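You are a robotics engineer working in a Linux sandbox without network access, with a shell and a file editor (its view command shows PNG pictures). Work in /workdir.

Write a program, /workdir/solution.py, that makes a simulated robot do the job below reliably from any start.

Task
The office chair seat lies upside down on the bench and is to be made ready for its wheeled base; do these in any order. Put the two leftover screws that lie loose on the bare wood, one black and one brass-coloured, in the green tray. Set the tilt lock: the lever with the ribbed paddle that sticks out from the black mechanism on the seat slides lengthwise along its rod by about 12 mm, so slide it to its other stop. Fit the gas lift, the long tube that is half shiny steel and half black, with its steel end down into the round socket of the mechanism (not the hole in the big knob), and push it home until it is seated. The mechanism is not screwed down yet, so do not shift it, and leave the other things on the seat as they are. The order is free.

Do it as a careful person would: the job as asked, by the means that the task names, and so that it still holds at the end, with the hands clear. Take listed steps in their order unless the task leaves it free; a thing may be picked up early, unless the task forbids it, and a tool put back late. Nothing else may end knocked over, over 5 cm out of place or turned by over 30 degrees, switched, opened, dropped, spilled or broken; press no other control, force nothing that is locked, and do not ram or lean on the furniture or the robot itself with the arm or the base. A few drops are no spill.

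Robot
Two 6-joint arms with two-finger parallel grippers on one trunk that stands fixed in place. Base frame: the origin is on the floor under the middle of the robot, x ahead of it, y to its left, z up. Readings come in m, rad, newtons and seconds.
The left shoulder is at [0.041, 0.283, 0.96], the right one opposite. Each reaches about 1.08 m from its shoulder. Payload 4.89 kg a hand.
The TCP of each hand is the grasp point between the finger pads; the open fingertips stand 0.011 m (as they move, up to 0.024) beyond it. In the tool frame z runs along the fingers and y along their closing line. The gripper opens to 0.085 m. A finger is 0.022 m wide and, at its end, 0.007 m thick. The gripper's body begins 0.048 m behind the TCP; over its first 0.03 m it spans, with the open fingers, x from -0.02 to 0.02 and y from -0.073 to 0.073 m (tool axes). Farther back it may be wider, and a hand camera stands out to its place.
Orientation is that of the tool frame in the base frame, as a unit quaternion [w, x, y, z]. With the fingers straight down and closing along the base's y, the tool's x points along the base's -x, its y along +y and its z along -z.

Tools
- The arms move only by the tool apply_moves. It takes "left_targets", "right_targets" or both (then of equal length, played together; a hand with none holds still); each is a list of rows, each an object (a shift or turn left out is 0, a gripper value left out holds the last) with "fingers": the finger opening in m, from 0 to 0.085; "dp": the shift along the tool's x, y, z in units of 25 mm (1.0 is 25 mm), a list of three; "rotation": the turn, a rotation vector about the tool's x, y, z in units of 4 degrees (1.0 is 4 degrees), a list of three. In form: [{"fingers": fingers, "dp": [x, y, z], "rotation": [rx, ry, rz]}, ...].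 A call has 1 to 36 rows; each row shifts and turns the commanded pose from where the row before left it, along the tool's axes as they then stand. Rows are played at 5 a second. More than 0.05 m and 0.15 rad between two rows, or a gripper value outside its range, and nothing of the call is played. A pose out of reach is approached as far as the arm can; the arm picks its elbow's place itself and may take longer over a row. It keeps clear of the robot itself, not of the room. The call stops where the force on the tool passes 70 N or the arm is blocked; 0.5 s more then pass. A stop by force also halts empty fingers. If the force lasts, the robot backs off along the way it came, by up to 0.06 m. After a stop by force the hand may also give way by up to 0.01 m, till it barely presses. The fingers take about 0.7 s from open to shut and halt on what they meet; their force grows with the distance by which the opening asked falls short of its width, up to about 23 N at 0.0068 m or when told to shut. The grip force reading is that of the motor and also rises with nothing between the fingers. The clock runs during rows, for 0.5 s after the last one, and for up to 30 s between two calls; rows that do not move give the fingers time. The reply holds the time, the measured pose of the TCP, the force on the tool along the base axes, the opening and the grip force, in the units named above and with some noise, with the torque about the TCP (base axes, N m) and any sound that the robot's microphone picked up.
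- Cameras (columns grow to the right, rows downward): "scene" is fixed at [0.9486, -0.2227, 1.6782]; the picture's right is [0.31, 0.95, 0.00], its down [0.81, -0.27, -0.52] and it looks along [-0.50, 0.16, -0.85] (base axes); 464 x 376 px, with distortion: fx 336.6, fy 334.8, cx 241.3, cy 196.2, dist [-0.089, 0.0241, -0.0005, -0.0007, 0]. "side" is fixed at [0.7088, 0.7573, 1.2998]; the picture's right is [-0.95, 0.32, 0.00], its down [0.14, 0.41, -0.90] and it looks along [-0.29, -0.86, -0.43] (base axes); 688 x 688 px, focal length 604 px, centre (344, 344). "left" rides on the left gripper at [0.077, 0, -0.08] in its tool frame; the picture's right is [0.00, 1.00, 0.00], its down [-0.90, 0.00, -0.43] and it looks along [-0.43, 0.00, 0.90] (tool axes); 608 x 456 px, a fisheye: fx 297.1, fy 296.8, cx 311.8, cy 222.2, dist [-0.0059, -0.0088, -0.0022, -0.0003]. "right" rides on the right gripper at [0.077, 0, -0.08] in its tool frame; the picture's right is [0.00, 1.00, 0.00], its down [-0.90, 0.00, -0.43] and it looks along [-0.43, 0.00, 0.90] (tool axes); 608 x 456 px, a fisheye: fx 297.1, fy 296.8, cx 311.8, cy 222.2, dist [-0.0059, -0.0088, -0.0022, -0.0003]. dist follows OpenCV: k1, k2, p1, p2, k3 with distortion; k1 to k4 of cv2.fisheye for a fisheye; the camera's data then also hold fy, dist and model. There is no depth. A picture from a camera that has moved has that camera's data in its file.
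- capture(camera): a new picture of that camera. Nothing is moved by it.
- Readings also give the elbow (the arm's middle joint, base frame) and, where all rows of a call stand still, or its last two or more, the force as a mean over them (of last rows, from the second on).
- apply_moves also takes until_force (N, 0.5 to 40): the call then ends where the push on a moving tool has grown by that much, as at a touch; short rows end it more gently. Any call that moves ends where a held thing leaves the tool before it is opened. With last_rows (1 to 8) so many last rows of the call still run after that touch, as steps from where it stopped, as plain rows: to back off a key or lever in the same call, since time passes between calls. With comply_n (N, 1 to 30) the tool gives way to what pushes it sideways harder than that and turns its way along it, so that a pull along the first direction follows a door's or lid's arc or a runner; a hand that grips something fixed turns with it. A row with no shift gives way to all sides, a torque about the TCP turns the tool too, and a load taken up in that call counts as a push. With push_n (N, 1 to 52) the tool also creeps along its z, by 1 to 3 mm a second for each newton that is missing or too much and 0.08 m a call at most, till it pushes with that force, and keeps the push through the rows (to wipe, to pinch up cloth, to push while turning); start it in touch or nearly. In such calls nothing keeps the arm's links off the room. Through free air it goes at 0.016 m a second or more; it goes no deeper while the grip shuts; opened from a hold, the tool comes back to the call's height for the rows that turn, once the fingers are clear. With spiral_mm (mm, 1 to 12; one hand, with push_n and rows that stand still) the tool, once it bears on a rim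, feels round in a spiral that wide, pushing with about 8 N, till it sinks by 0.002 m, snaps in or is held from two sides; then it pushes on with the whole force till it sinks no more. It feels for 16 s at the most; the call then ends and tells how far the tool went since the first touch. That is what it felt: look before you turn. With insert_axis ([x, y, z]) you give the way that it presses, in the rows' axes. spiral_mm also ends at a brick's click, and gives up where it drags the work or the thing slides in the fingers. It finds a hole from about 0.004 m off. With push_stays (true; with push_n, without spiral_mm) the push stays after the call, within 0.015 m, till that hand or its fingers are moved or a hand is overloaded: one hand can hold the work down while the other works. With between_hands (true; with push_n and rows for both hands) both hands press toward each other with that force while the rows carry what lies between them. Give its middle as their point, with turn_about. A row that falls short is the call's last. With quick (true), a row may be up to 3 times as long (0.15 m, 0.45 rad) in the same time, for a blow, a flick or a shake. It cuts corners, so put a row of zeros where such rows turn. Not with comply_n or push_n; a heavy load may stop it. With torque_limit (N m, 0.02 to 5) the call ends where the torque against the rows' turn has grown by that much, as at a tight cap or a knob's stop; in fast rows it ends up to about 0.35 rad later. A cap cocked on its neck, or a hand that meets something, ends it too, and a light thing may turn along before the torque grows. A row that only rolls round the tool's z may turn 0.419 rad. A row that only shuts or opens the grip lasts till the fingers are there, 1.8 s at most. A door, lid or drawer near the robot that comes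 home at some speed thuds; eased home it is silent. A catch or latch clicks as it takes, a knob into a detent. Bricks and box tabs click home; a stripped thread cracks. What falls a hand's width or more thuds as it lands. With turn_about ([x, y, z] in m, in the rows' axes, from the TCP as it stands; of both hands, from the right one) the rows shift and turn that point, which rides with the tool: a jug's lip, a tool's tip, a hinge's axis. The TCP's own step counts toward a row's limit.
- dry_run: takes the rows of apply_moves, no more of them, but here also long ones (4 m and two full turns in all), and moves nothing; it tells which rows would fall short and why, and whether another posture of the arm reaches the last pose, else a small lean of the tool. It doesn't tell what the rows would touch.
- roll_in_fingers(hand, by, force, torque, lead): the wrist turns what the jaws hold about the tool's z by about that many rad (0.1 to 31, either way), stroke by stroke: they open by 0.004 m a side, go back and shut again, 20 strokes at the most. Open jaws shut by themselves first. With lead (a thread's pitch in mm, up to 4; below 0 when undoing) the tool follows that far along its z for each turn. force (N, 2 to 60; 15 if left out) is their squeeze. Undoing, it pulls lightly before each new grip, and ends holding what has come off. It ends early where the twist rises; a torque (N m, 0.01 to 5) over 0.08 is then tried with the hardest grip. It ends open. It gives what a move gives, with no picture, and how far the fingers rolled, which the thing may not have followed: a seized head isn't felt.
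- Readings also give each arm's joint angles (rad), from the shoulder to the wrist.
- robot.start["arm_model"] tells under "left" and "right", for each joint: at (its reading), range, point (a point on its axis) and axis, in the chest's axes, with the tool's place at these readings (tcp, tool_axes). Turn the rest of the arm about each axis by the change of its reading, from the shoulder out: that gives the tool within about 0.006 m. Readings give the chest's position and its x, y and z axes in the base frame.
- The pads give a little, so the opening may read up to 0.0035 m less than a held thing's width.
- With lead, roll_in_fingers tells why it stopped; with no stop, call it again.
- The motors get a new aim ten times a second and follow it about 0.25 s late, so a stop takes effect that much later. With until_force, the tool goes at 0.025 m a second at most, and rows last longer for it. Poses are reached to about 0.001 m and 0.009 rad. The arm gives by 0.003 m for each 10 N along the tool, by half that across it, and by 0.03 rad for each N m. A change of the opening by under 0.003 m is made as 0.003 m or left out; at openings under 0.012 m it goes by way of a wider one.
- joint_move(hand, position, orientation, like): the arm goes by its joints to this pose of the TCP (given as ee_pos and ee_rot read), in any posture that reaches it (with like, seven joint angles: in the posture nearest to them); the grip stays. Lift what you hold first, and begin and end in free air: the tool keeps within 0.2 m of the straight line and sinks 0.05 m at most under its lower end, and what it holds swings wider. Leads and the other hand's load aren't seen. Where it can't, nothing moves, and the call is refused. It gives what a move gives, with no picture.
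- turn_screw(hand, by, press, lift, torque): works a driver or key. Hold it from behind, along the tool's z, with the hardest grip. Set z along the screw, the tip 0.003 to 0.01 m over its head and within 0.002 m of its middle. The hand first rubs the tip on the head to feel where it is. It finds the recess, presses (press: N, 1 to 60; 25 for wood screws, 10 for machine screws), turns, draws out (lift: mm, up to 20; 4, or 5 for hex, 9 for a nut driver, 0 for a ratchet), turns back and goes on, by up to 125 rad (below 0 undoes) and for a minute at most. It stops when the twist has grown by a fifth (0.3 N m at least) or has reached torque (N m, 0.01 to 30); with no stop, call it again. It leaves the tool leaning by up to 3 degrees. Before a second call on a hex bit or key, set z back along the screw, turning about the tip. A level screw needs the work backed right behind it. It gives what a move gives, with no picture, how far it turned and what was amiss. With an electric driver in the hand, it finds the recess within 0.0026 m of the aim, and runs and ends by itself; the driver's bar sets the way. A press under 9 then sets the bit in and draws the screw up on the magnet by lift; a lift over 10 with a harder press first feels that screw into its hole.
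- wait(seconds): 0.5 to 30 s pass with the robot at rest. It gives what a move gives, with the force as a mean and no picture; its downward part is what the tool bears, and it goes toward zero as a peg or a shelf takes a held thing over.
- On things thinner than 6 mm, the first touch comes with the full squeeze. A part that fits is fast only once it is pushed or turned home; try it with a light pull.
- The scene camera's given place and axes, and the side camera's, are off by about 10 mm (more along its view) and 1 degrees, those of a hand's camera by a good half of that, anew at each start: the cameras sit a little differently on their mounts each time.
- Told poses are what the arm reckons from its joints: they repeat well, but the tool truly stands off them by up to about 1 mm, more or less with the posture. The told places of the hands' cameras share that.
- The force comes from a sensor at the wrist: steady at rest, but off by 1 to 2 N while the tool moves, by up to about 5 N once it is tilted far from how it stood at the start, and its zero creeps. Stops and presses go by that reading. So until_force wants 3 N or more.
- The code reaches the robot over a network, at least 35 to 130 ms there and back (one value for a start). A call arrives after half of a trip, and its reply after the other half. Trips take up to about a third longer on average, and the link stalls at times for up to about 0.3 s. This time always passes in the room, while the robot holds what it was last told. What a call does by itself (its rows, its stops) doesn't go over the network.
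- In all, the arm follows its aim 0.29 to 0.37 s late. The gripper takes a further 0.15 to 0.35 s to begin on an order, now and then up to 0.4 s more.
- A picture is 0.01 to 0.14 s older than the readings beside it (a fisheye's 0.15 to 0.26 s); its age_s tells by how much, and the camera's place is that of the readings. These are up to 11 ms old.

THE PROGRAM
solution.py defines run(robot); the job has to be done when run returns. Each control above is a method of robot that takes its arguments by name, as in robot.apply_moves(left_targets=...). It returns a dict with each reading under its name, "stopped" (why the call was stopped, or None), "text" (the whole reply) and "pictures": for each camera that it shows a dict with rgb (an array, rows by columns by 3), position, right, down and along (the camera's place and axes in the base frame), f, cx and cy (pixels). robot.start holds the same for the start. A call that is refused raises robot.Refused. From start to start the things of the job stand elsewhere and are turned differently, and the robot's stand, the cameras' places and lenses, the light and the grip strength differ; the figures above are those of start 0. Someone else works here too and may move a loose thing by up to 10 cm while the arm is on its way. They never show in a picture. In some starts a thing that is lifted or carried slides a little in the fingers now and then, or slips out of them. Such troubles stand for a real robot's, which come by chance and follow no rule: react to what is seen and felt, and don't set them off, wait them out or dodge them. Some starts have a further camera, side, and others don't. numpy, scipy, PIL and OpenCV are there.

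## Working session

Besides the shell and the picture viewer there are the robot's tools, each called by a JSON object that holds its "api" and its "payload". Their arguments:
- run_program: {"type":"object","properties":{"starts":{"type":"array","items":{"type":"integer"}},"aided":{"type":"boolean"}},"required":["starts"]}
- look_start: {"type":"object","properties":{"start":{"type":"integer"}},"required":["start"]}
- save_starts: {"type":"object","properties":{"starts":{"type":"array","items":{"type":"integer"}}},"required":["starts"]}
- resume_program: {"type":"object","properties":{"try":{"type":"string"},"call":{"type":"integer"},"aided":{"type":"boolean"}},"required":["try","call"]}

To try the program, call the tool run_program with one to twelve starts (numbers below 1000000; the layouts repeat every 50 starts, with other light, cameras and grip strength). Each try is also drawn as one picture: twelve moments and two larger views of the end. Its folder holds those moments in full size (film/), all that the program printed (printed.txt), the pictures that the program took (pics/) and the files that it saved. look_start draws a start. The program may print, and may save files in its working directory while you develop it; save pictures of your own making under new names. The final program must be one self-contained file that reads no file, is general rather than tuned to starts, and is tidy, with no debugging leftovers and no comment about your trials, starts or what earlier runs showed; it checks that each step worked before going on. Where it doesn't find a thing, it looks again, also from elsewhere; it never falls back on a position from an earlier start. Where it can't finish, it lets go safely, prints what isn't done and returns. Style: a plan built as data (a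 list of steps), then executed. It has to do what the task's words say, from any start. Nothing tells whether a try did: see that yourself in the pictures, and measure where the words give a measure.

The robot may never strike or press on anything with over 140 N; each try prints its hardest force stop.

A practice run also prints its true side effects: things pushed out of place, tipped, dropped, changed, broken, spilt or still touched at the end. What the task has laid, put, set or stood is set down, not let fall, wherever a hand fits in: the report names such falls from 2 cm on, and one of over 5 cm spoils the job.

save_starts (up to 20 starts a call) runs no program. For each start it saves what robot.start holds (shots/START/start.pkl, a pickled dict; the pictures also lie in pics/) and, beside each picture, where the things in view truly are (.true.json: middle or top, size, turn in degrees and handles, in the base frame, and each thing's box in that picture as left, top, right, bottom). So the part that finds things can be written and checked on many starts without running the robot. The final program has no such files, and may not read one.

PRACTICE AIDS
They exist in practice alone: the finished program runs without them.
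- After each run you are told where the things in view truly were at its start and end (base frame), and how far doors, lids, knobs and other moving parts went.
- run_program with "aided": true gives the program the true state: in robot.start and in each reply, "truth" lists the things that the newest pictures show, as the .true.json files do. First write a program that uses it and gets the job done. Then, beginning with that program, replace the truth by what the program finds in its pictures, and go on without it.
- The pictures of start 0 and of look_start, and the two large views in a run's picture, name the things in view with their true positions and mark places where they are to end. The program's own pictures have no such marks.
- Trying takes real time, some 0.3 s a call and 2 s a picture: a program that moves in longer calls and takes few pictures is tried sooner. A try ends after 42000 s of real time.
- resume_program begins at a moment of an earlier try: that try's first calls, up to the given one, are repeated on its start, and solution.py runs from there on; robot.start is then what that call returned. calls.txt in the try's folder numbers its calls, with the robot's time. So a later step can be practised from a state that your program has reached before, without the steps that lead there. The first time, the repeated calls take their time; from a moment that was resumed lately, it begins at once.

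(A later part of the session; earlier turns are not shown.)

{"api": "run_program", "payload": {"starts": [3137,3245,3339,3402,3519,3644,3729,3813]}}

```text
start 3137: the program ran to its end; ended at 291 s after 159 calls; force stops 0; side effects: none; picture: runs/045_start3137/film.png
truly, at the start (base frame, m): extra long blackened cross-head screw middle [0.515, -0.085, 0.754], turned -90.0 degrees; green parts tray middle [0.388, -0.233, 0.762], turned 87.0 degrees; brass-coloured cross-head screw middle [0.301, -0.049, 0.764], turned 104.0 degrees; tilt housing middle [0.882, -0.103, 0.856], turned to -0.0 degrees (shut 0.0, open 14.0); cross-head screw middle [0.715, -0.315, 0.815], turned -90.0 degrees; scrap of clear wrapping film middle [0.666, -0.275, 0.83], its own corners [[0.646, -0.238, 0.825], [0.636, -0.307, 0.825], [0.685, -0.309, 0.825], [0.694, -0.251, 0.825]], 87% lying open; left front armrest thread middle [0.675, 0.1, 0.79], slid to -0.0 (shut 0.0, open 0.0); cross-head screw middle [0.849, -0.324, 0.815], turned -90.0 degrees; height lever middle [0.924, -0.315, 0.87], turned to -0.0 degrees (shut 0.0, open 25.0); black screwdriver middle [0.743, -0.22, 0.838], turned -147.0 degrees; gas lift middle [0.585, 0.216, 0.775], turned 90.0 degrees; long cross-head screw middle [0.756, -0.058, 0.829], turned -37.0 degrees; cross-head screw middle [0.754, -0.081, 0.829], turned -62.0 degrees; cross-head screw middle [0.765, -0.087, 0.829], turned -78.0 degrees; cross-head screw middle [0.808, 0.09, 0.815], turned -90.0 degrees; washer middle [0.769, -0.099, 0.826], turned -90.0 degrees
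truly, at the end (base frame, m): extra long blackened cross-head screw middle [0.387, -0.213, 0.758], turned -93.0 degrees; green parts tray middle [0.388, -0.233, 0.762], turned 87.0 degrees; brass-coloured cross-head screw middle [0.391, -0.262, 0.759], turned -114.0 degrees; tilt lock slide of the height lever middle [0.942, -0.048, 0.861], slid to 0.012 (shut 0.0, open 0.012); tilt housing middle [0.881, -0.102, 0.856], turned to -0.0 degrees (shut 0.0, open 14.0); cross-head screw middle [0.613, 0.55, 0.758], turned -82.0 degrees; red screw tray middle [0.63, 0.56, 0.762], turned -90.0 degrees; scrap of clear wrapping film middle [0.665, -0.275, 0.83], its own corners [[0.646, -0.238, 0.825], [0.635, -0.306, 0.825], [0.685, -0.309, 0.825], [0.694, -0.25, 0.825]], 87% lying open; blue washer tray middle [0.63, 0.72, 0.762], turned -90.0 degrees; cross-head screw middle [0.715, -0.315, 0.815], turned -90.0 degrees; driver bit middle [0.74, 0.562, 0.77], turned to 0.0 degrees (shut 0.0, open 360.0)
truly, parts that move: tilt housing turns from 0 (shut) to 14 (open) degrees: -0 at the start, -0 to -0 on the way, -0 at the end; left front armrest thread slides from 0 (shut) to 0 (open) mm: -0 at the start, -0 to -0 on the way, -0 at the end; height lever turns from 0 (shut) to 25 (open) degrees: -0 at the start, -0 to -0 on the way, -0 at the end; tilt tension knob turns from 0 (shut) to 1080 (open) degrees: 360 at the start, 360 to 360 on the way, 360 at the end; gas lift sleeve turns from 0 (shut) to 360 (open) degrees: 0 at the start, -0.1 to 0 on the way, -0.1 at the end; sliding end of the gas lift slides from 0 (shut) to 85 (open) mm: 0.5 at the start, 0.2 to 1.1 on the way, 1 at the end; front right plate thread slides from 0 (shut) to 0 (open) mm: -0 at the start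, -0 to -0 on the way, -0 at the end; gas lift release pin slides from 0 (shut) to 7 (open) mm: -0 at the start, -0 to -0 on the way, -0 at the end
all done

start 3245: the program ran to its end; ended at 271 s after 150 calls; force stops 0; side effects: none; picture: runs/045_start3245/film.png
truly, at the start (base frame, m): extra long blackened cross-head screw middle [0.415, 0.015, 0.754], turned -90.0 degrees; green parts tray middle [0.272, 0.035, 0.762], turned -66.0 degrees; brass-coloured cross-head screw middle [0.394, 0.205, 0.764], turned -30.0 degrees; tilt lock slide of the height lever middle [0.842, 0.04, 0.861], slid to 0.0 (shut 0.0, open 0.012); tilt housing middle [0.782, -0.003, 0.856], turned to -0.0 degrees (shut 0.0, open 14.0); cross-head screw middle [0.615, -0.215, 0.815], turned -90.0 degrees; scrap of clear wrapping film middle [0.566, -0.175, 0.83], its own corners [[0.546, -0.138, 0.825], [0.536, -0.207, 0.825], [0.585, -0.209, 0.825], [0.594, -0.151, 0.825]], 87% lying open; height lever middle [0.824, -0.215, 0.87], turned to -0.0 degrees (shut 0.0, open 25.0); cross-head screw middle [0.749, -0.224, 0.815], turned -90.0 degrees; black screwdriver middle [0.643, -0.12, 0.838], turned -147.0 degrees; tilt tension knob middle [0.74, 0.003, 0.911], turned to 360.0 degrees (shut 0.0, open 1080.0); front right plate thread middle [0.695, -0.081, 0.79], slid to -0.0 (shut 0.0, open 0.0); washer middle [0.669, 0.001, 0.826], turned -90.0 degrees; gas lift sleeve middle [0.629, 0.316, 0.775], turned to 0.0 degrees (shut 0.0, open 360.0); cross-head screw middle [0.708, 0.19, 0.815], turned -90.0 degrees; washer middle [0.833, -0.071, 0.826], turned -90.0 degrees
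truly, at the end (base frame, m): extra long blackened cross-head screw middle [0.265, 0.054, 0.758], turned -48.0 degrees; green parts tray middle [0.272, 0.035, 0.762], turned -66.0 degrees; brass-coloured cross-head screw middle [0.287, 0.014, 0.758], turned 68.0 degrees; tilt lock slide of the height lever middle [0.842, 0.051, 0.861], slid to 0.012 (shut 0.0, open 0.012); tilt housing middle [0.781, -0.003, 0.856], turned to -0.0 degrees (shut 0.0, open 14.0); cross-head screw middle [0.524, 0.624, 0.758], turned 174.0 degrees; cross-head screw middle [0.551, 0.627, 0.758], turned -54.0 degrees; red screw tray middle [0.53, 0.66, 0.762], turned -90.0 degrees; driver bit middle [0.64, 0.662, 0.77], turned to 0.0 degrees (shut 0.0, open 360.0); cross-head screw middle [0.615, -0.215, 0.815], turned -90.0 degrees; scrap of clear wrapping film middle [0.565, -0.175, 0.83], its own corners [[0.546, -0.138, 0.825], [0.536, -0.207, 0.825], [0.585, -0.209, 0.825], [0.594, -0.151, 0.825]], 87% lying open
truly, parts that move: tilt lock slide of the height lever slides from 0 (shut) to 12 (open) mm: 0 at the start, 0 to 12 on the way, 12 at the end; tilt housing turns from 0 (shut) to 14 (open) degrees: -0 at the start, -0 to -0 on the way, -0 at the end; height lever turns from 0 (shut) to 25 (open) degrees: -0 at the start, -0 to -0 on the way, -0 at the end; tilt tension knob turns from 0 (shut) to 1080 (open) degrees: 360 at the start, 360 to 360 on the way, 360 at the end; front right plate thread slides from 0 (shut) to 0 (open) mm: -0 at the start, -0 to -0 on the way, -0 at the end; gas lift sleeve turns from 0 (shut) to 360 (open) degrees: 0 at the start, 0 to 0.1 on the way, 0.1 at the end; left front armrest thread slides from 0 (shut) to 0 (open) mm: -0 at the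 start, -0 to -0 on the way, -0 at the end; sliding end of the gas lift slides from 0 (shut) to 85 (open) mm: 0.5 at the start, 0.4 to 1 on the way, 0.9 at the end
all done

start 3339: the program ran to its end; ended at 463 s after 248 calls; force stops 6, the hardest at 100 N; side effects: none; picture: runs/045_start3339/film.png
truly, at the start (base frame, m): extra long blackened cross-head screw middle [0.415, -0.035, 0.754], turned -90.0 degrees; green parts tray middle [0.417, -0.161, 0.762], turned 165.0 degrees; brass-coloured cross-head screw middle [0.596, 0.211, 0.764], turned -161.0 degrees; tilt housing middle [0.782, -0.053, 0.856], turned to -0.0 degrees (shut 0.0, open 14.0); scrap of clear wrapping film middle [0.566, -0.225, 0.83], its own corners [[0.546, -0.188, 0.825], [0.536, -0.257, 0.825], [0.585, -0.259, 0.825], [0.594, -0.201, 0.825]], 87% lying open; cross-head screw middle [0.615, -0.265, 0.815], turned -90.0 degrees; cross-head screw middle [0.708, 0.14, 0.815], turned -90.0 degrees; long cross-head screw middle [0.656, -0.008, 0.829], turned -37.0 degrees; black screwdriver middle [0.643, -0.17, 0.838], turned -147.0 degrees; tilt tension knob middle [0.74, -0.047, 0.911], turned to 360.0 degrees (shut 0.0, open 1080.0); gas lift middle [0.485, 0.266, 0.775], turned 90.0 degrees; cross-head screw middle [0.654, -0.031, 0.829], turned -62.0 degrees; cross-head screw middle [0.665, -0.037, 0.829], turned -78.0 degrees; gas lift sleeve middle [0.629, 0.266, 0.775], turned to 0.0 degrees (shut 0.0, open 360.0); cross-head screw middle [0.759, 0.063, 0.829], turned 62.0 degrees; cross-head screw middle [0.754, 0.042, 0.829], turned 18.0 degrees
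truly, at the end (base frame, m): extra long blackened cross-head screw middle [0.399, -0.155, 0.758], turned -94.0 degrees; green parts tray middle [0.417, -0.161, 0.762], turned 165.0 degrees; brass-coloured cross-head screw middle [0.438, -0.173, 0.759], turned 180.0 degrees; tilt housing middle [0.78, -0.053, 0.856], turned to -0.0 degrees (shut 0.0, open 14.0); cross-head screw middle [0.524, 0.574, 0.758], turned 174.0 degrees; cross-head screw middle [0.513, 0.6, 0.758], turned -82.0 degrees; cross-head screw middle [0.551, 0.577, 0.758], turned -54.0 degrees; cross-head screw middle [0.518, 0.624, 0.758], turned -126.0 degrees; red screw tray middle [0.53, 0.61, 0.762], turned -90.0 degrees; cross-head screw middle [0.542, 0.618, 0.758], turned 140.0 degrees; cross-head screw middle [0.513, 0.642, 0.758], turned -114.0 degrees; driver bit middle [0.64, 0.612, 0.77], turned to 0.0 degrees (shut 0.0, open 360.0); screw-in key middle [0.64, 0.682, 0.791], slid to -0.0 (shut 0.0, open 0.003); screw-out key middle [0.64, 0.708, 0.791], slid to -0.0 (shut 0.0, open 0.003); cross-head screw middle [0.615, -0.265, 0.815], turned -90.0 degrees; scrap of clear wrapping film middle [0.566, -0.225, 0.83], its own corners [[0.546, -0.188, 0.825], [0.536, -0.256, 0.825], [0.585, -0.259, 0.825], [0.594, -0.2, 0.825]], 86% lying open
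truly, parts that move: tilt housing turns from 0 (shut) to 14 (open) degrees: -0 at the start, -0 to -0 on the way, -0 at the end; tilt tension knob turns from 0 (shut) to 1080 (open) degrees: 360 at the start, 360 to 360 on the way, 360 at the end; gas lift sleeve turns from 0 (shut) to 360 (open) degrees: 0 at the start, 0 to 8.8 on the way, 8.3 at the end; height lever turns from 0 (shut) to 25 (open) degrees: -0 at the start, -0 to -0 on the way, -0 at the end; left front armrest thread slides from 0 (shut) to 0 (open) mm: -0 at the start, -0 to -0 on the way, -0 at the end; right rear armrest thread slides from 0 (shut) to 0 (open) mm: -0 at the start, -0 to -0 on the way, -0 at the end; gas lift release pin slides from 0 (shut) to 7 (open) mm: -0 at the start, -0 to -0 on the way, -0 at the end; front right plate thread slides from 0 (shut) to 0 (open) mm: -0 at the start, -0 to -0 on the way, -0 at the end
stand the gas lift in the socket: the gas lift is not seen to be held near its middle
stand the gas lift in the socket: the left hand did not get to [0.637 0.288 1.   ] (stopped in row 8 (left hand): the held thing left the tool; the commanded pose is now the measured one)
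all done

start 3402: the program ran to its end; ended at 273 s after 151 calls; force stops 0; side effects: none; picture: runs/045_start3402/film.png
truly, at the start (base frame, m): extra long blackened cross-head screw middle [0.515, -0.035, 0.754], turned -90.0 degrees; green parts tray middle [0.335, -0.119, 0.762], turned 105.0 degrees; brass-coloured cross-head screw middle [0.538, 0.224, 0.764], turned -10.0 degrees; tilt housing middle [0.882, -0.053, 0.856], turned to -0.0 degrees (shut 0.0, open 14.0); gas lift middle [0.585, 0.266, 0.775], turned 90.0 degrees; scrap of clear wrapping film middle [0.666, -0.225, 0.83], its own corners [[0.646, -0.188, 0.825], [0.636, -0.257, 0.825], [0.685, -0.259, 0.825], [0.694, -0.201, 0.825]], 87% lying open; gas lift sleeve middle [0.729, 0.266, 0.775], turned to 0.0 degrees (shut 0.0, open 360.0); cross-head screw middle [0.715, -0.265, 0.815], turned -90.0 degrees; black screwdriver middle [0.743, -0.17, 0.838], turned -147.0 degrees; sliding end of the gas lift middle [0.78, 0.266, 0.775], slid to 0.0005 (shut 0.0, open 0.085); cross-head screw middle [0.808, 0.14, 0.815], turned -90.0 degrees; tilt tension knob middle [0.84, -0.047, 0.911], turned to 360.0 degrees (shut 0.0, open 1080.0); long cross-head screw middle [0.756, -0.008, 0.829], turned -37.0 degrees; cross-head screw middle [0.859, 0.063, 0.829], turned 62.0 degrees; cross-head screw middle [0.849, -0.274, 0.815], turned -90.0 degrees; washer middle [0.769, -0.049, 0.826], turned -90.0 degrees
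truly, at the end (base frame, m): extra long blackened cross-head screw middle [0.329, -0.101, 0.758], turned -93.0 degrees; green parts tray middle [0.335, -0.119, 0.762], turned 105.0 degrees; brass-coloured cross-head screw middle [0.34, -0.13, 0.759], turned 14.0 degrees; tilt lock slide of the height lever middle [0.943, 0.003, 0.861], slid to 0.012 (shut 0.0, open 0.012); tilt housing middle [0.882, -0.052, 0.856], turned to -0.0 degrees (shut 0.0, open 14.0); cross-head screw middle [0.613, 0.6, 0.758], turned -82.0 degrees; cross-head screw middle [0.618, 0.624, 0.758], turned -126.0 degrees; red screw tray middle [0.63, 0.61, 0.762], turned -90.0 degrees; cross-head screw middle [0.613, 0.642, 0.758], turned -114.0 degrees; cross-head screw middle [0.651, 0.577, 0.758], turned -54.0 degrees; driver bit middle [0.74, 0.612, 0.77], turned to 0.0 degrees (shut 0.0, open 360.0); scrap of clear wrapping film middle [0.665, -0.225, 0.83], its own corners [[0.646, -0.188, 0.825], [0.636, -0.256, 0.825], [0.685, -0.259, 0.825], [0.694, -0.2, 0.825]], 87% lying open; blue washer tray middle [0.63, 0.77, 0.762], turned -90.0 degrees
truly, parts that move: tilt housing turns from 0 (shut) to 14 (open) degrees: -0 at the start, -0 to -0 on the way, -0 at the end; gas lift sleeve turns from 0 (shut) to 360 (open) degrees: 0 at the start, -0.3 to 0 on the way, -0.3 at the end; sliding end of the gas lift slides from 0 (shut) to 85 (open) mm: 0.5 at the start, 0.3 to 1 on the way, 1 at the end; tilt tension knob turns from 0 (shut) to 1080 (open) degrees: 360 at the start, 360 to 360 on the way, 360 at the end; height lever turns from 0 (shut) to 25 (open) degrees: -0 at the start, -0 to -0 on the way, -0 at the end; left front armrest thread slides from 0 (shut) to 0 (open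) mm: -0 at the start, -0 to -0 on the way, -0 at the end; gas lift release pin slides from 0 (shut) to 7 (open) mm: -0 at the start, -0 to -0 on the way, -0 at the end; right bench drawer slides from 0 (shut) to 330 (open) mm: 0 at the start, 0 to 0 on the way, 0 at the end
all done

start 3519: the program ran to its end; ended at 289 s after 156 calls; force stops 0; side effects: none; picture: runs/045_start3519/film.png
truly, at the start (base frame, m): extra long blackened cross-head screw middle [0.415, -0.035, 0.754], turned -90.0 degrees; green parts tray middle [0.278, -0.198, 0.762], turned 166.0 degrees; brass-coloured cross-head screw middle [0.383, 0.229, 0.764], turned 103.0 degrees; tilt housing middle [0.782, -0.053, 0.856], turned to -0.0 degrees (shut 0.0, open 14.0); cross-head screw middle [0.615, -0.265, 0.815], turned -90.0 degrees; scrap of clear wrapping film middle [0.566, -0.225, 0.83], its own corners [[0.546, -0.188, 0.825], [0.536, -0.256, 0.825], [0.585, -0.259, 0.825], [0.594, -0.2, 0.825]], 87% lying open; cross-head screw middle [0.749, -0.274, 0.815], turned -90.0 degrees; height lever middle [0.824, -0.265, 0.87], turned to -0.0 degrees (shut 0.0, open 25.0); black screwdriver middle [0.643, -0.17, 0.838], turned -147.0 degrees; left front armrest thread middle [0.575, 0.15, 0.79], slid to -0.0 (shut 0.0, open 0.0); tilt tension knob middle [0.74, -0.046, 0.911], turned to 360.0 degrees (shut 0.0, open 1080.0); cross-head screw middle [0.708, 0.14, 0.815], turned -90.0 degrees; gas lift middle [0.485, 0.266, 0.775], turned 90.0 degrees; long cross-head screw middle [0.656, -0.008, 0.829], turned -37.0 degrees; gas lift sleeve middle [0.629, 0.266, 0.775], turned to 0.0 degrees (shut 0.0, open 360.0); washer middle [0.669, -0.049, 0.826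], turned -90.0 degrees
truly, at the end (base frame, m): extra long blackened cross-head screw middle [0.258, -0.192, 0.758], turned -33.0 degrees; green parts tray middle [0.278, -0.198, 0.762], turned 166.0 degrees; brass-coloured cross-head screw middle [0.298, -0.196, 0.758], turned 157.0 degrees; tilt lock slide of the height lever middle [0.842, 0.002, 0.861], slid to 0.012 (shut 0.0, open 0.012); tilt housing middle [0.781, -0.053, 0.856], turned to -0.0 degrees (shut 0.0, open 14.0); cross-head screw middle [0.523, 0.575, 0.758], turned 174.0 degrees; cross-head screw middle [0.513, 0.6, 0.758], turned -82.0 degrees; cross-head screw middle [0.551, 0.577, 0.758], turned -54.0 degrees; cross-head screw middle [0.518, 0.624, 0.758], turned -126.0 degrees; red screw tray middle [0.53, 0.61, 0.762], turned -90.0 degrees; cross-head screw middle [0.542, 0.619, 0.758], turned 140.0 degrees; driver bit middle [0.64, 0.613, 0.77], turned to 0.0 degrees (shut 0.0, open 360.0); cross-head screw middle [0.615, -0.265, 0.815], turned -90.0 degrees; scrap of clear wrapping film middle [0.565, -0.225, 0.83], its own corners [[0.546, -0.188, 0.825], [0.536, -0.256, 0.825], [0.585, -0.259, 0.825], [0.594, -0.2, 0.825]], 87% lying open
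truly, parts that move: tilt housing turns from 0 (shut) to 14 (open) degrees: -0 at the start, -0 to -0 on the way, -0 at the end; height lever turns from 0 (shut) to 25 (open) degrees: -0 at the start, -0 to -0 on the way, -0 at the end; left front armrest thread slides from 0 (shut) to 0 (open) mm: -0 at the start, -0 to -0 on the way, -0 at the end; tilt tension knob turns from 0 (shut) to 1080 (open) degrees: 360 at the start, 360 to 360 on the way, 360 at the end; gas lift sleeve turns from 0 (shut) to 360 (open) degrees: 0 at the start, 0 to 0.2 on the way, 0.2 at the end; sliding end of the gas lift slides from 0 (shut) to 85 (open) mm: 0.5 at the start, 0.3 to 1.1 on the way, 1 at the end; right rear armrest thread slides from 0 (shut) to 0 (open) mm: -0 at the start, -0 to -0 on the way, -0 at the end; gas lift release pin slides from 0 (shut) to 7 (open) mm: -0 at the start, -0 to -0 on the way, -0 at the end
all done

start 3644: the program ran to its end; ended at 301 s after 163 calls; force stops 0; side effects: none; picture: runs/045_start3644/film.png
truly, at the start (base frame, m): extra long blackened cross-head screw middle [0.415, -0.035, 0.754], turned -90.0 degrees; green parts tray middle [0.335, -0.213, 0.762], turned 29.0 degrees; brass-coloured cross-head screw middle [0.53, 0.212, 0.764], turned -97.0 degrees; tilt housing middle [0.782, -0.053, 0.856], turned to -0.0 degrees (shut 0.0, open 14.0); cross-head screw middle [0.615, -0.265, 0.815], turned -90.0 degrees; height lever middle [0.824, -0.265, 0.87], turned to -0.0 degrees (shut 0.0, open 25.0); scrap of clear wrapping film middle [0.566, -0.225, 0.83], its own corners [[0.546, -0.188, 0.825], [0.536, -0.256, 0.825], [0.585, -0.259, 0.825], [0.594, -0.2, 0.825]], 87% lying open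; cross-head screw middle [0.749, -0.274, 0.815], turned -90.0 degrees; black screwdriver middle [0.643, -0.17, 0.838], turned -147.0 degrees; left front armrest thread middle [0.575, 0.15, 0.79], slid to -0.0 (shut 0.0, open 0.0); tilt tension knob middle [0.74, -0.046, 0.911], turned to 360.0 degrees (shut 0.0, open 1080.0); gas lift middle [0.485, 0.266, 0.775], turned 90.0 degrees; cross-head screw middle [0.708, 0.14, 0.815], turned -90.0 degrees; gas lift sleeve middle [0.629, 0.266, 0.775], turned to 0.0 degrees (shut 0.0, open 360.0); long cross-head screw middle [0.656, -0.008, 0.829], turned -37.0 degrees; washer middle [0.833, -0.121, 0.826], turned -90.0 degrees
truly, at the end (base frame, m): extra long blackened cross-head screw middle [0.352, -0.203, 0.758], turned -93.0 degrees; green parts tray middle [0.335, -0.213, 0.762], turned 29.0 degrees; brass-coloured cross-head screw middle [0.332, -0.226, 0.758], turned -173.0 degrees; tilt lock slide of the height lever middle [0.843, 0.002, 0.861], slid to 0.012 (shut 0.0, open 0.012); tilt housing middle [0.782, -0.052, 0.856], turned to -0.0 degrees (shut 0.0, open 14.0); cross-head screw middle [0.523, 0.575, 0.758], turned 174.0 degrees; cross-head screw middle [0.513, 0.6, 0.758], turned -82.0 degrees; cross-head screw middle [0.551, 0.577, 0.758], turned -54.0 degrees; cross-head screw middle [0.518, 0.624, 0.758], turned -126.0 degrees; red screw tray middle [0.53, 0.61, 0.762], turned -90.0 degrees; cross-head screw middle [0.542, 0.619, 0.758], turned 140.0 degrees; cross-head screw middle [0.513, 0.642, 0.758], turned -114.0 degrees; driver bit middle [0.64, 0.613, 0.77], turned to 0.0 degrees (shut 0.0, open 360.0); screw-in key middle [0.64, 0.682, 0.791], slid to -0.0 (shut 0.0, open 0.003);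 screw-out key middle [0.64, 0.708, 0.791], slid to -0.0 (shut 0.0, open 0.003); cross-head screw middle [0.615, -0.265, 0.815], turned -90.0 degrees
truly, parts that move: tilt housing turns from 0 (shut) to 14 (open) degrees: -0 at the start, -0 to -0 on the way, -0 at the end; height lever turns from 0 (shut) to 25 (open) degrees: -0 at the start, -0 to -0 on the way, -0 at the end; left front armrest thread slides from 0 (shut) to 0 (open) mm: -0 at the start, -0 to -0 on the way, -0 at the end; tilt tension knob turns from 0 (shut) to 1080 (open) degrees: 360 at the start, 360 to 360 on the way, 360 at the end; gas lift sleeve turns from 0 (shut) to 360 (open) degrees: 0 at the start, -0.2 to 0 on the way, -0.2 at the end; tilt lock slide of the height lever slides from 0 (shut) to 12 (open) mm: 0 at the start, 0 to 12 on the way, 12 at the end; right rear armrest thread slides from 0 (shut) to 0 (open) mm: -0 at the start, -0 to -0 on the way, -0 at the end; gas lift release pin slides from 0 (shut) to 7 (open) mm: -0 at the start, -0 to -0 on the way, -0 at the end
all done

start 3729: the program ran to its end; ended at 286 s after 147 calls; force stops 0; side effects: none; picture: runs/045_start3729/film.png
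truly, at the start (base frame, m): extra long blackened cross-head screw middle [0.515, -0.035, 0.754], turned -90.0 degrees; green parts tray middle [0.499, -0.22, 0.762], turned 159.0 degrees; brass-coloured cross-head screw middle [0.591, 0.309, 0.764], turned 106.0 degrees; tilt lock slide of the height lever middle [0.942, -0.01, 0.861], slid to 0.0 (shut 0.0, open 0.012); tilt housing middle [0.882, -0.053, 0.856], turned to -0.0 degrees (shut 0.0, open 14.0); cross-head screw middle [0.715, -0.265, 0.815], turned -90.0 degrees; scrap of clear wrapping film middle [0.666, -0.225, 0.83], its own corners [[0.646, -0.188, 0.825], [0.636, -0.257, 0.825], [0.685, -0.259, 0.825], [0.694, -0.201, 0.825]], 87% lying open; left front armrest thread middle [0.675, 0.15, 0.79], slid to -0.0 (shut 0.0, open 0.0); cross-head screw middle [0.849, -0.274, 0.815], turned -90.0 degrees; height lever middle [0.924, -0.265, 0.87], turned to -0.0 degrees (shut 0.0, open 25.0); gas lift middle [0.585, 0.266, 0.775], turned 90.0 degrees; black screwdriver middle [0.743, -0.17, 0.838], turned -147.0 degrees; long cross-head screw middle [0.756, -0.008, 0.829], turned -37.0 degrees; cross-head screw middle [0.808, 0.14, 0.815], turned -90.0 degrees; cross-head screw middle [0.754, -0.031, 0.829], turned -62.0 degrees; gas lift sleeve middle [0.729, 0.266, 0.775], turned to 0.0 degrees (shut 0.0, open 360.0)
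truly, at the end (base frame, m): extra long blackened cross-head screw middle [0.481, -0.214, 0.758], turned -78.0 degrees; green parts tray middle [0.499, -0.22, 0.762], turned 159.0 degrees; brass-coloured cross-head screw middle [0.519, -0.235, 0.758], turned 154.0 degrees; tilt lock slide of the height lever middle [0.942, 0.002, 0.861], slid to 0.012 (shut 0.0, open 0.012); tilt housing middle [0.881, -0.053, 0.856], turned to -0.0 degrees (shut 0.0, open 14.0); cross-head screw middle [0.613, 0.6, 0.758], turned -82.0 degrees; red screw tray middle [0.63, 0.61, 0.762], turned -90.0 degrees; driver bit middle [0.74, 0.612, 0.77], turned to 0.0 degrees (shut 0.0, open 360.0); scrap of clear wrapping film middle [0.666, -0.225, 0.83], its own corners [[0.646, -0.188, 0.825], [0.636, -0.257, 0.825], [0.685, -0.26, 0.825], [0.694, -0.201, 0.825]], 86% lying open; blue washer tray middle [0.63, 0.77, 0.762], turned -90.0 degrees
truly, parts that move: tilt lock slide of the height lever slides from 0 (shut) to 12 (open) mm: 0 at the start, 0 to 12 on the way, 12 at the end; tilt housing turns from 0 (shut) to 14 (open) degrees: -0 at the start, -0 to -0 on the way, -0 at the end; left front armrest thread slides from 0 (shut) to 0 (open) mm: -0 at the start, -0 to -0 on the way, -0 at the end; height lever turns from 0 (shut) to 25 (open) degrees: -0 at the start, -0 to -0 on the way, -0 at the end; gas lift sleeve turns from 0 (shut) to 360 (open) degrees: 0 at the start, 0 to 0 on the way, -0 at the end; tilt tension knob turns from 0 (shut) to 1080 (open) degrees: 360 at the start, 360 to 360 on the way, 360 at the end; sliding end of the gas lift slides from 0 (shut) to 85 (open) mm: 0.5 at the start, 0.4 to 1 on the way, 1 at the end; gas lift release pin slides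 from 0 (shut) to 7 (open) mm: -0 at the start, -0 to -0 on the way, -0 at the end
all done

start 3813: the program ran to its end; ended at 374 s after 205 calls; force stops 0; side effects: none; picture: runs/045_start3813/film.png
truly, at the start (base frame, m): extra long blackened cross-head screw middle [0.415, -0.035, 0.754], turned -90.0 degrees; green parts tray middle [0.265, -0.199, 0.762], turned 6.0 degrees; brass-coloured cross-head screw middle [0.222, 0.094, 0.764], turned 0.0 degrees; tilt housing middle [0.782, -0.053, 0.856], turned to -0.0 degrees (shut 0.0, open 14.0); scrap of clear wrapping film middle [0.566, -0.225, 0.83], its own corners [[0.546, -0.188, 0.825], [0.536, -0.257, 0.825], [0.585, -0.259, 0.825], [0.594, -0.201, 0.825]], 87% lying open; cross-head screw middle [0.615, -0.265, 0.815], turned -90.0 degrees; black screwdriver middle [0.643, -0.17, 0.838], turned -147.0 degrees; gas lift middle [0.485, 0.266, 0.775], turned 90.0 degrees; gas lift sleeve middle [0.629, 0.266, 0.775], turned to 0.0 degrees (shut 0.0, open 360.0); cross-head screw middle [0.708, 0.14, 0.815], turned -90.0 degrees; tilt tension knob middle [0.74, -0.047, 0.911], turned to 360.0 degrees (shut 0.0, open 1080.0); cross-head screw middle [0.749, -0.274, 0.815], turned -90.0 degrees; height lever middle [0.824, -0.265, 0.87], turned to -0.0 degrees (shut 0.0, open 25.0); long cross-head screw middle [0.656, -0.008, 0.829], turned -37.0 degrees; washer middle [0.669, -0.049, 0.826], turned -90.0 degrees; cross-head screw middle [0.665, -0.037, 0.829], turned -78.0 degrees
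truly, at the end (base frame, m): extra long blackened cross-head screw middle [0.284, -0.197, 0.758], turned -63.0 degrees; green parts tray middle [0.265, -0.199, 0.762], turned 6.0 degrees; brass-coloured cross-head screw middle [0.244, -0.201, 0.758], turned 7.0 degrees; tilt lock slide of the height lever middle [0.843, 0.001, 0.861], slid to 0.012 (shut 0.0, open 0.012); tilt housing middle [0.782, -0.053, 0.856], turned to -0.0 degrees (shut 0.0, open 14.0); cross-head screw middle [0.524, 0.574, 0.758], turned 174.0 degrees; cross-head screw middle [0.513, 0.6, 0.758], turned -82.0 degrees; cross-head screw middle [0.551, 0.577, 0.758], turned -54.0 degrees; cross-head screw middle [0.518, 0.624, 0.758], turned -126.0 degrees; red screw tray middle [0.53, 0.61, 0.762], turned -90.0 degrees; cross-head screw middle [0.542, 0.618, 0.758], turned 140.0 degrees; cross-head screw middle [0.513, 0.642, 0.758], turned -114.0 degrees; driver bit middle [0.64, 0.612, 0.77], turned to 0.0 degrees (shut 0.0, open 360.0); screw-in key middle [0.64, 0.682, 0.791], slid to -0.0 (shut 0.0, open 0.003); cross-head screw middle [0.615, -0.265, 0.815], turned -90.0 degrees; scrap of clear wrapping film middle [0.565, -0.225, 0.83], its own corners [[0.546, -0.188, 0.825], [0.536, -0.257, 0.825], [0.585, -0.259, 0.825], [0.594, -0.201, 0.825]], 87% lying open
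truly, parts that move: tilt housing turns from 0 (shut) to 14 (open) degrees: -0 at the start, -0 to -0 on the way, -0 at the end; gas lift sleeve turns from 0 (shut) to 360 (open) degrees: 0 at the start, 0 to 0.1 on the way, 0 at the end; tilt tension knob turns from 0 (shut) to 1080 (open) degrees: 360 at the start, 360 to 360 on the way, 360 at the end; height lever turns from 0 (shut) to 25 (open) degrees: -0 at the start, -0 to -0 on the way, -0 at the end; left front armrest thread slides from 0 (shut) to 0 (open) mm: -0 at the start, -0 to -0 on the way, -0 at the end; right rear armrest thread slides from 0 (shut) to 0 (open) mm: -0 at the start, -0 to -0 on the way, -0 at the end; rear right plate thread slides from 0 (shut) to 0 (open) mm: -0 at the start, -0 to -0 on the way, -0 at the end; tilt lock slide of the height lever slides from 0 (shut) to 12 (open) mm: 0 at the start, 0 to 12 on the way, 12 at the end
put the brass screw in the tray: the right hand did not get to [ 0.25  -0.196  0.827] (stopped in row 10 (right hand): the held thing left the tool; the commanded pose is now the measured one)
all done
```

```bash
cd /workdir; grep -n "" runs/045_start3339/log.txt | sed -n '/stand the gas lift/,$p' | grep -v ":press\|:slide\|:miss" | head -48 | cut -c1-290
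```

```text
18:== stand the gas lift in the socket
19:way [0.498 0.2654 0.9993] 0.8
20:lift close ([0.5405 0.2665 0.7743] -8.882e-16 0.6705) [-0.5 0.5 0] [0.563 0.2663 0.7743]
21:taken 0.0504
22:held -0.0025 0.4669
23:held -0.0025 0.8533
24:heard: thud
25:held -0.035 0.1297
26:TROUBLE Trouble the gas lift is not seen to be held near its middle
27:stopped: stopped in row 7 (left hand): the force on the tool passed its limit at 88 N (the readings are from after the stop); the commanded pose is now the measured one 168.1 [0.7404 0.1299 1.161] [0.4507 -0.5206 1.078] 0.0467 0.0851
28:stopped: stopped in row 8 (left hand): the force on the tool passed its limit at 76 N (the readings are from after the stop); the commanded pose is now the measured one 171.4 [0.6169 0.1965 1.161] [0.4502 -0.5202 1.079] 0.0471 0.0851
29:stopped: stopped in row 4 (left hand): the force on the tool passed its limit at 100 N (the readings are from after the stop); the commanded pose is now the measured one 174 [0.5746 0.2154 1.146] [0.4507 -0.5208 1.078] 0.0467 0.0851
30:stopped: stopped in row 5 (left hand): the force on the tool passed its limit at 98 N (the readings are from after the stop); the commanded pose is now the measured one 176.7 [0.555 0.2267 1.137] [0.4508 -0.521 1.078] 0.0467 0.0851
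31:stopped: stopped in row 4 (left hand): the force on the tool passed its limit at 100 N (the readings are from after the stop); the commanded pose is now the measured one 179.4 [0.5458 0.2329 1.133] [0.4502 -0.521 1.079] 0.0467 0.0851
32:stopped: stopped in row 4 (left hand): the force on the tool passed its limit at 88 N (the readings are from after the stop); the commanded pose is now the measured one 182 [0.5392 0.2388 1.126] [0.4506 -0.5208 1.079] 0.0513 0.0851
33:stopped: stopped in row 6 (left hand): the held thing left the tool; the commanded pose is now the measured one 185.1 [0.5458 0.245 1.042] [0.4506 -0.5205 1.079] 0.0028 0.0851
34:== stand the gas lift in the socket
35:heard: thud, thud
36:scene 0.75 ([0.418 -0.161 0.775] 165.8 0.8536) ([0.651 0.2786 0.775] 147.6 0.7299) ([0.82 -0.053 0.878] -4 0.9291) {black:None brass:None}
37:way [0.6366 0.2877 1] -35
38:lift close ([0.6489 0.2789 0.775] 147.4 0.5507) [-2.079 0.2306 0] [0.6324 0.2904 0.775]
39:taken 0.0504
40:held 0.0015 0.4956
41:heard: thud
42:stopped: stopped in row 8 (left hand): the held thing left the tool; the commanded pose is now the measured one 256.8 [0.629 0.3452 0.8631] [0.452 -0.5193 1.081] 0 0.0851
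43:TROUBLE Trouble the left hand did not get to [0.637 0.288 1.   ] (stopped in row 8 (left hand): the held thing left the tool; the commanded pose is now the measured one)
44:== stand the gas lift in the socket
45:scene 0.7493 ([0.418 -0.1595 0.7743] 165 0.8506) ([0.6414 0.3161 0.7743] 139.2 0.7583) ([0.82 -0.053 0.8773] -5 0.9297) {black:None brass:None}
46:way [0.7118 0.2553 0.9993] -36
47:lift close ([0.6408 0.3162 0.7743] 139.2 0.6091) [-0.6215 0.1733 0] [0.6248 0.3304 0.7743]
48:taken 0.0504
49:held 0.001 0.5794
50:held 0.0055 0.7453
51:held -0.0015 0.7094
52:held -0.0015 0.7275
53:held -0.0015 0.7107
54:tube [0.6263 -2.463 -0.9999] [0.0025 0.0158 0.9999] 0.4861 (([-1.8 -1 0] 0.8253) ([-1 -2 0] 0.7967))
55:socket [0.8193 -0.0533 0.8773] tip [0.8202 -0.0566 0.9216]
57:stopped: stopped in row 20 (left hand): the force on the tool changed by as much as was asked; the commanded pose now lies on the row's line, as far along as the tool got 366.1 [0.819 -0.0531 1.067] [0.8041 -0.1527 1.028] 0.0504 0.0851
58:held 6.939e-17 0.7137
59:entered [0 0 0] [0.7772 0.2786 -30.9] -9
60:== push the gas lift home
63:heard: snap
64:steel 0.0271 [-3.22 -0.2 0.84] [3.11 0.68 4.11]
70:pulled -14.75 0.0309
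73:== slide the tilt lock
74:lever ([0.8137 -0.2559 0.8655] 83.48 0.4375) [1.607 -6.004 0.7001]
78:rod 0.008 [0.2806 -0.1087 0.8146] [1.89 -0.49 0.54]
```

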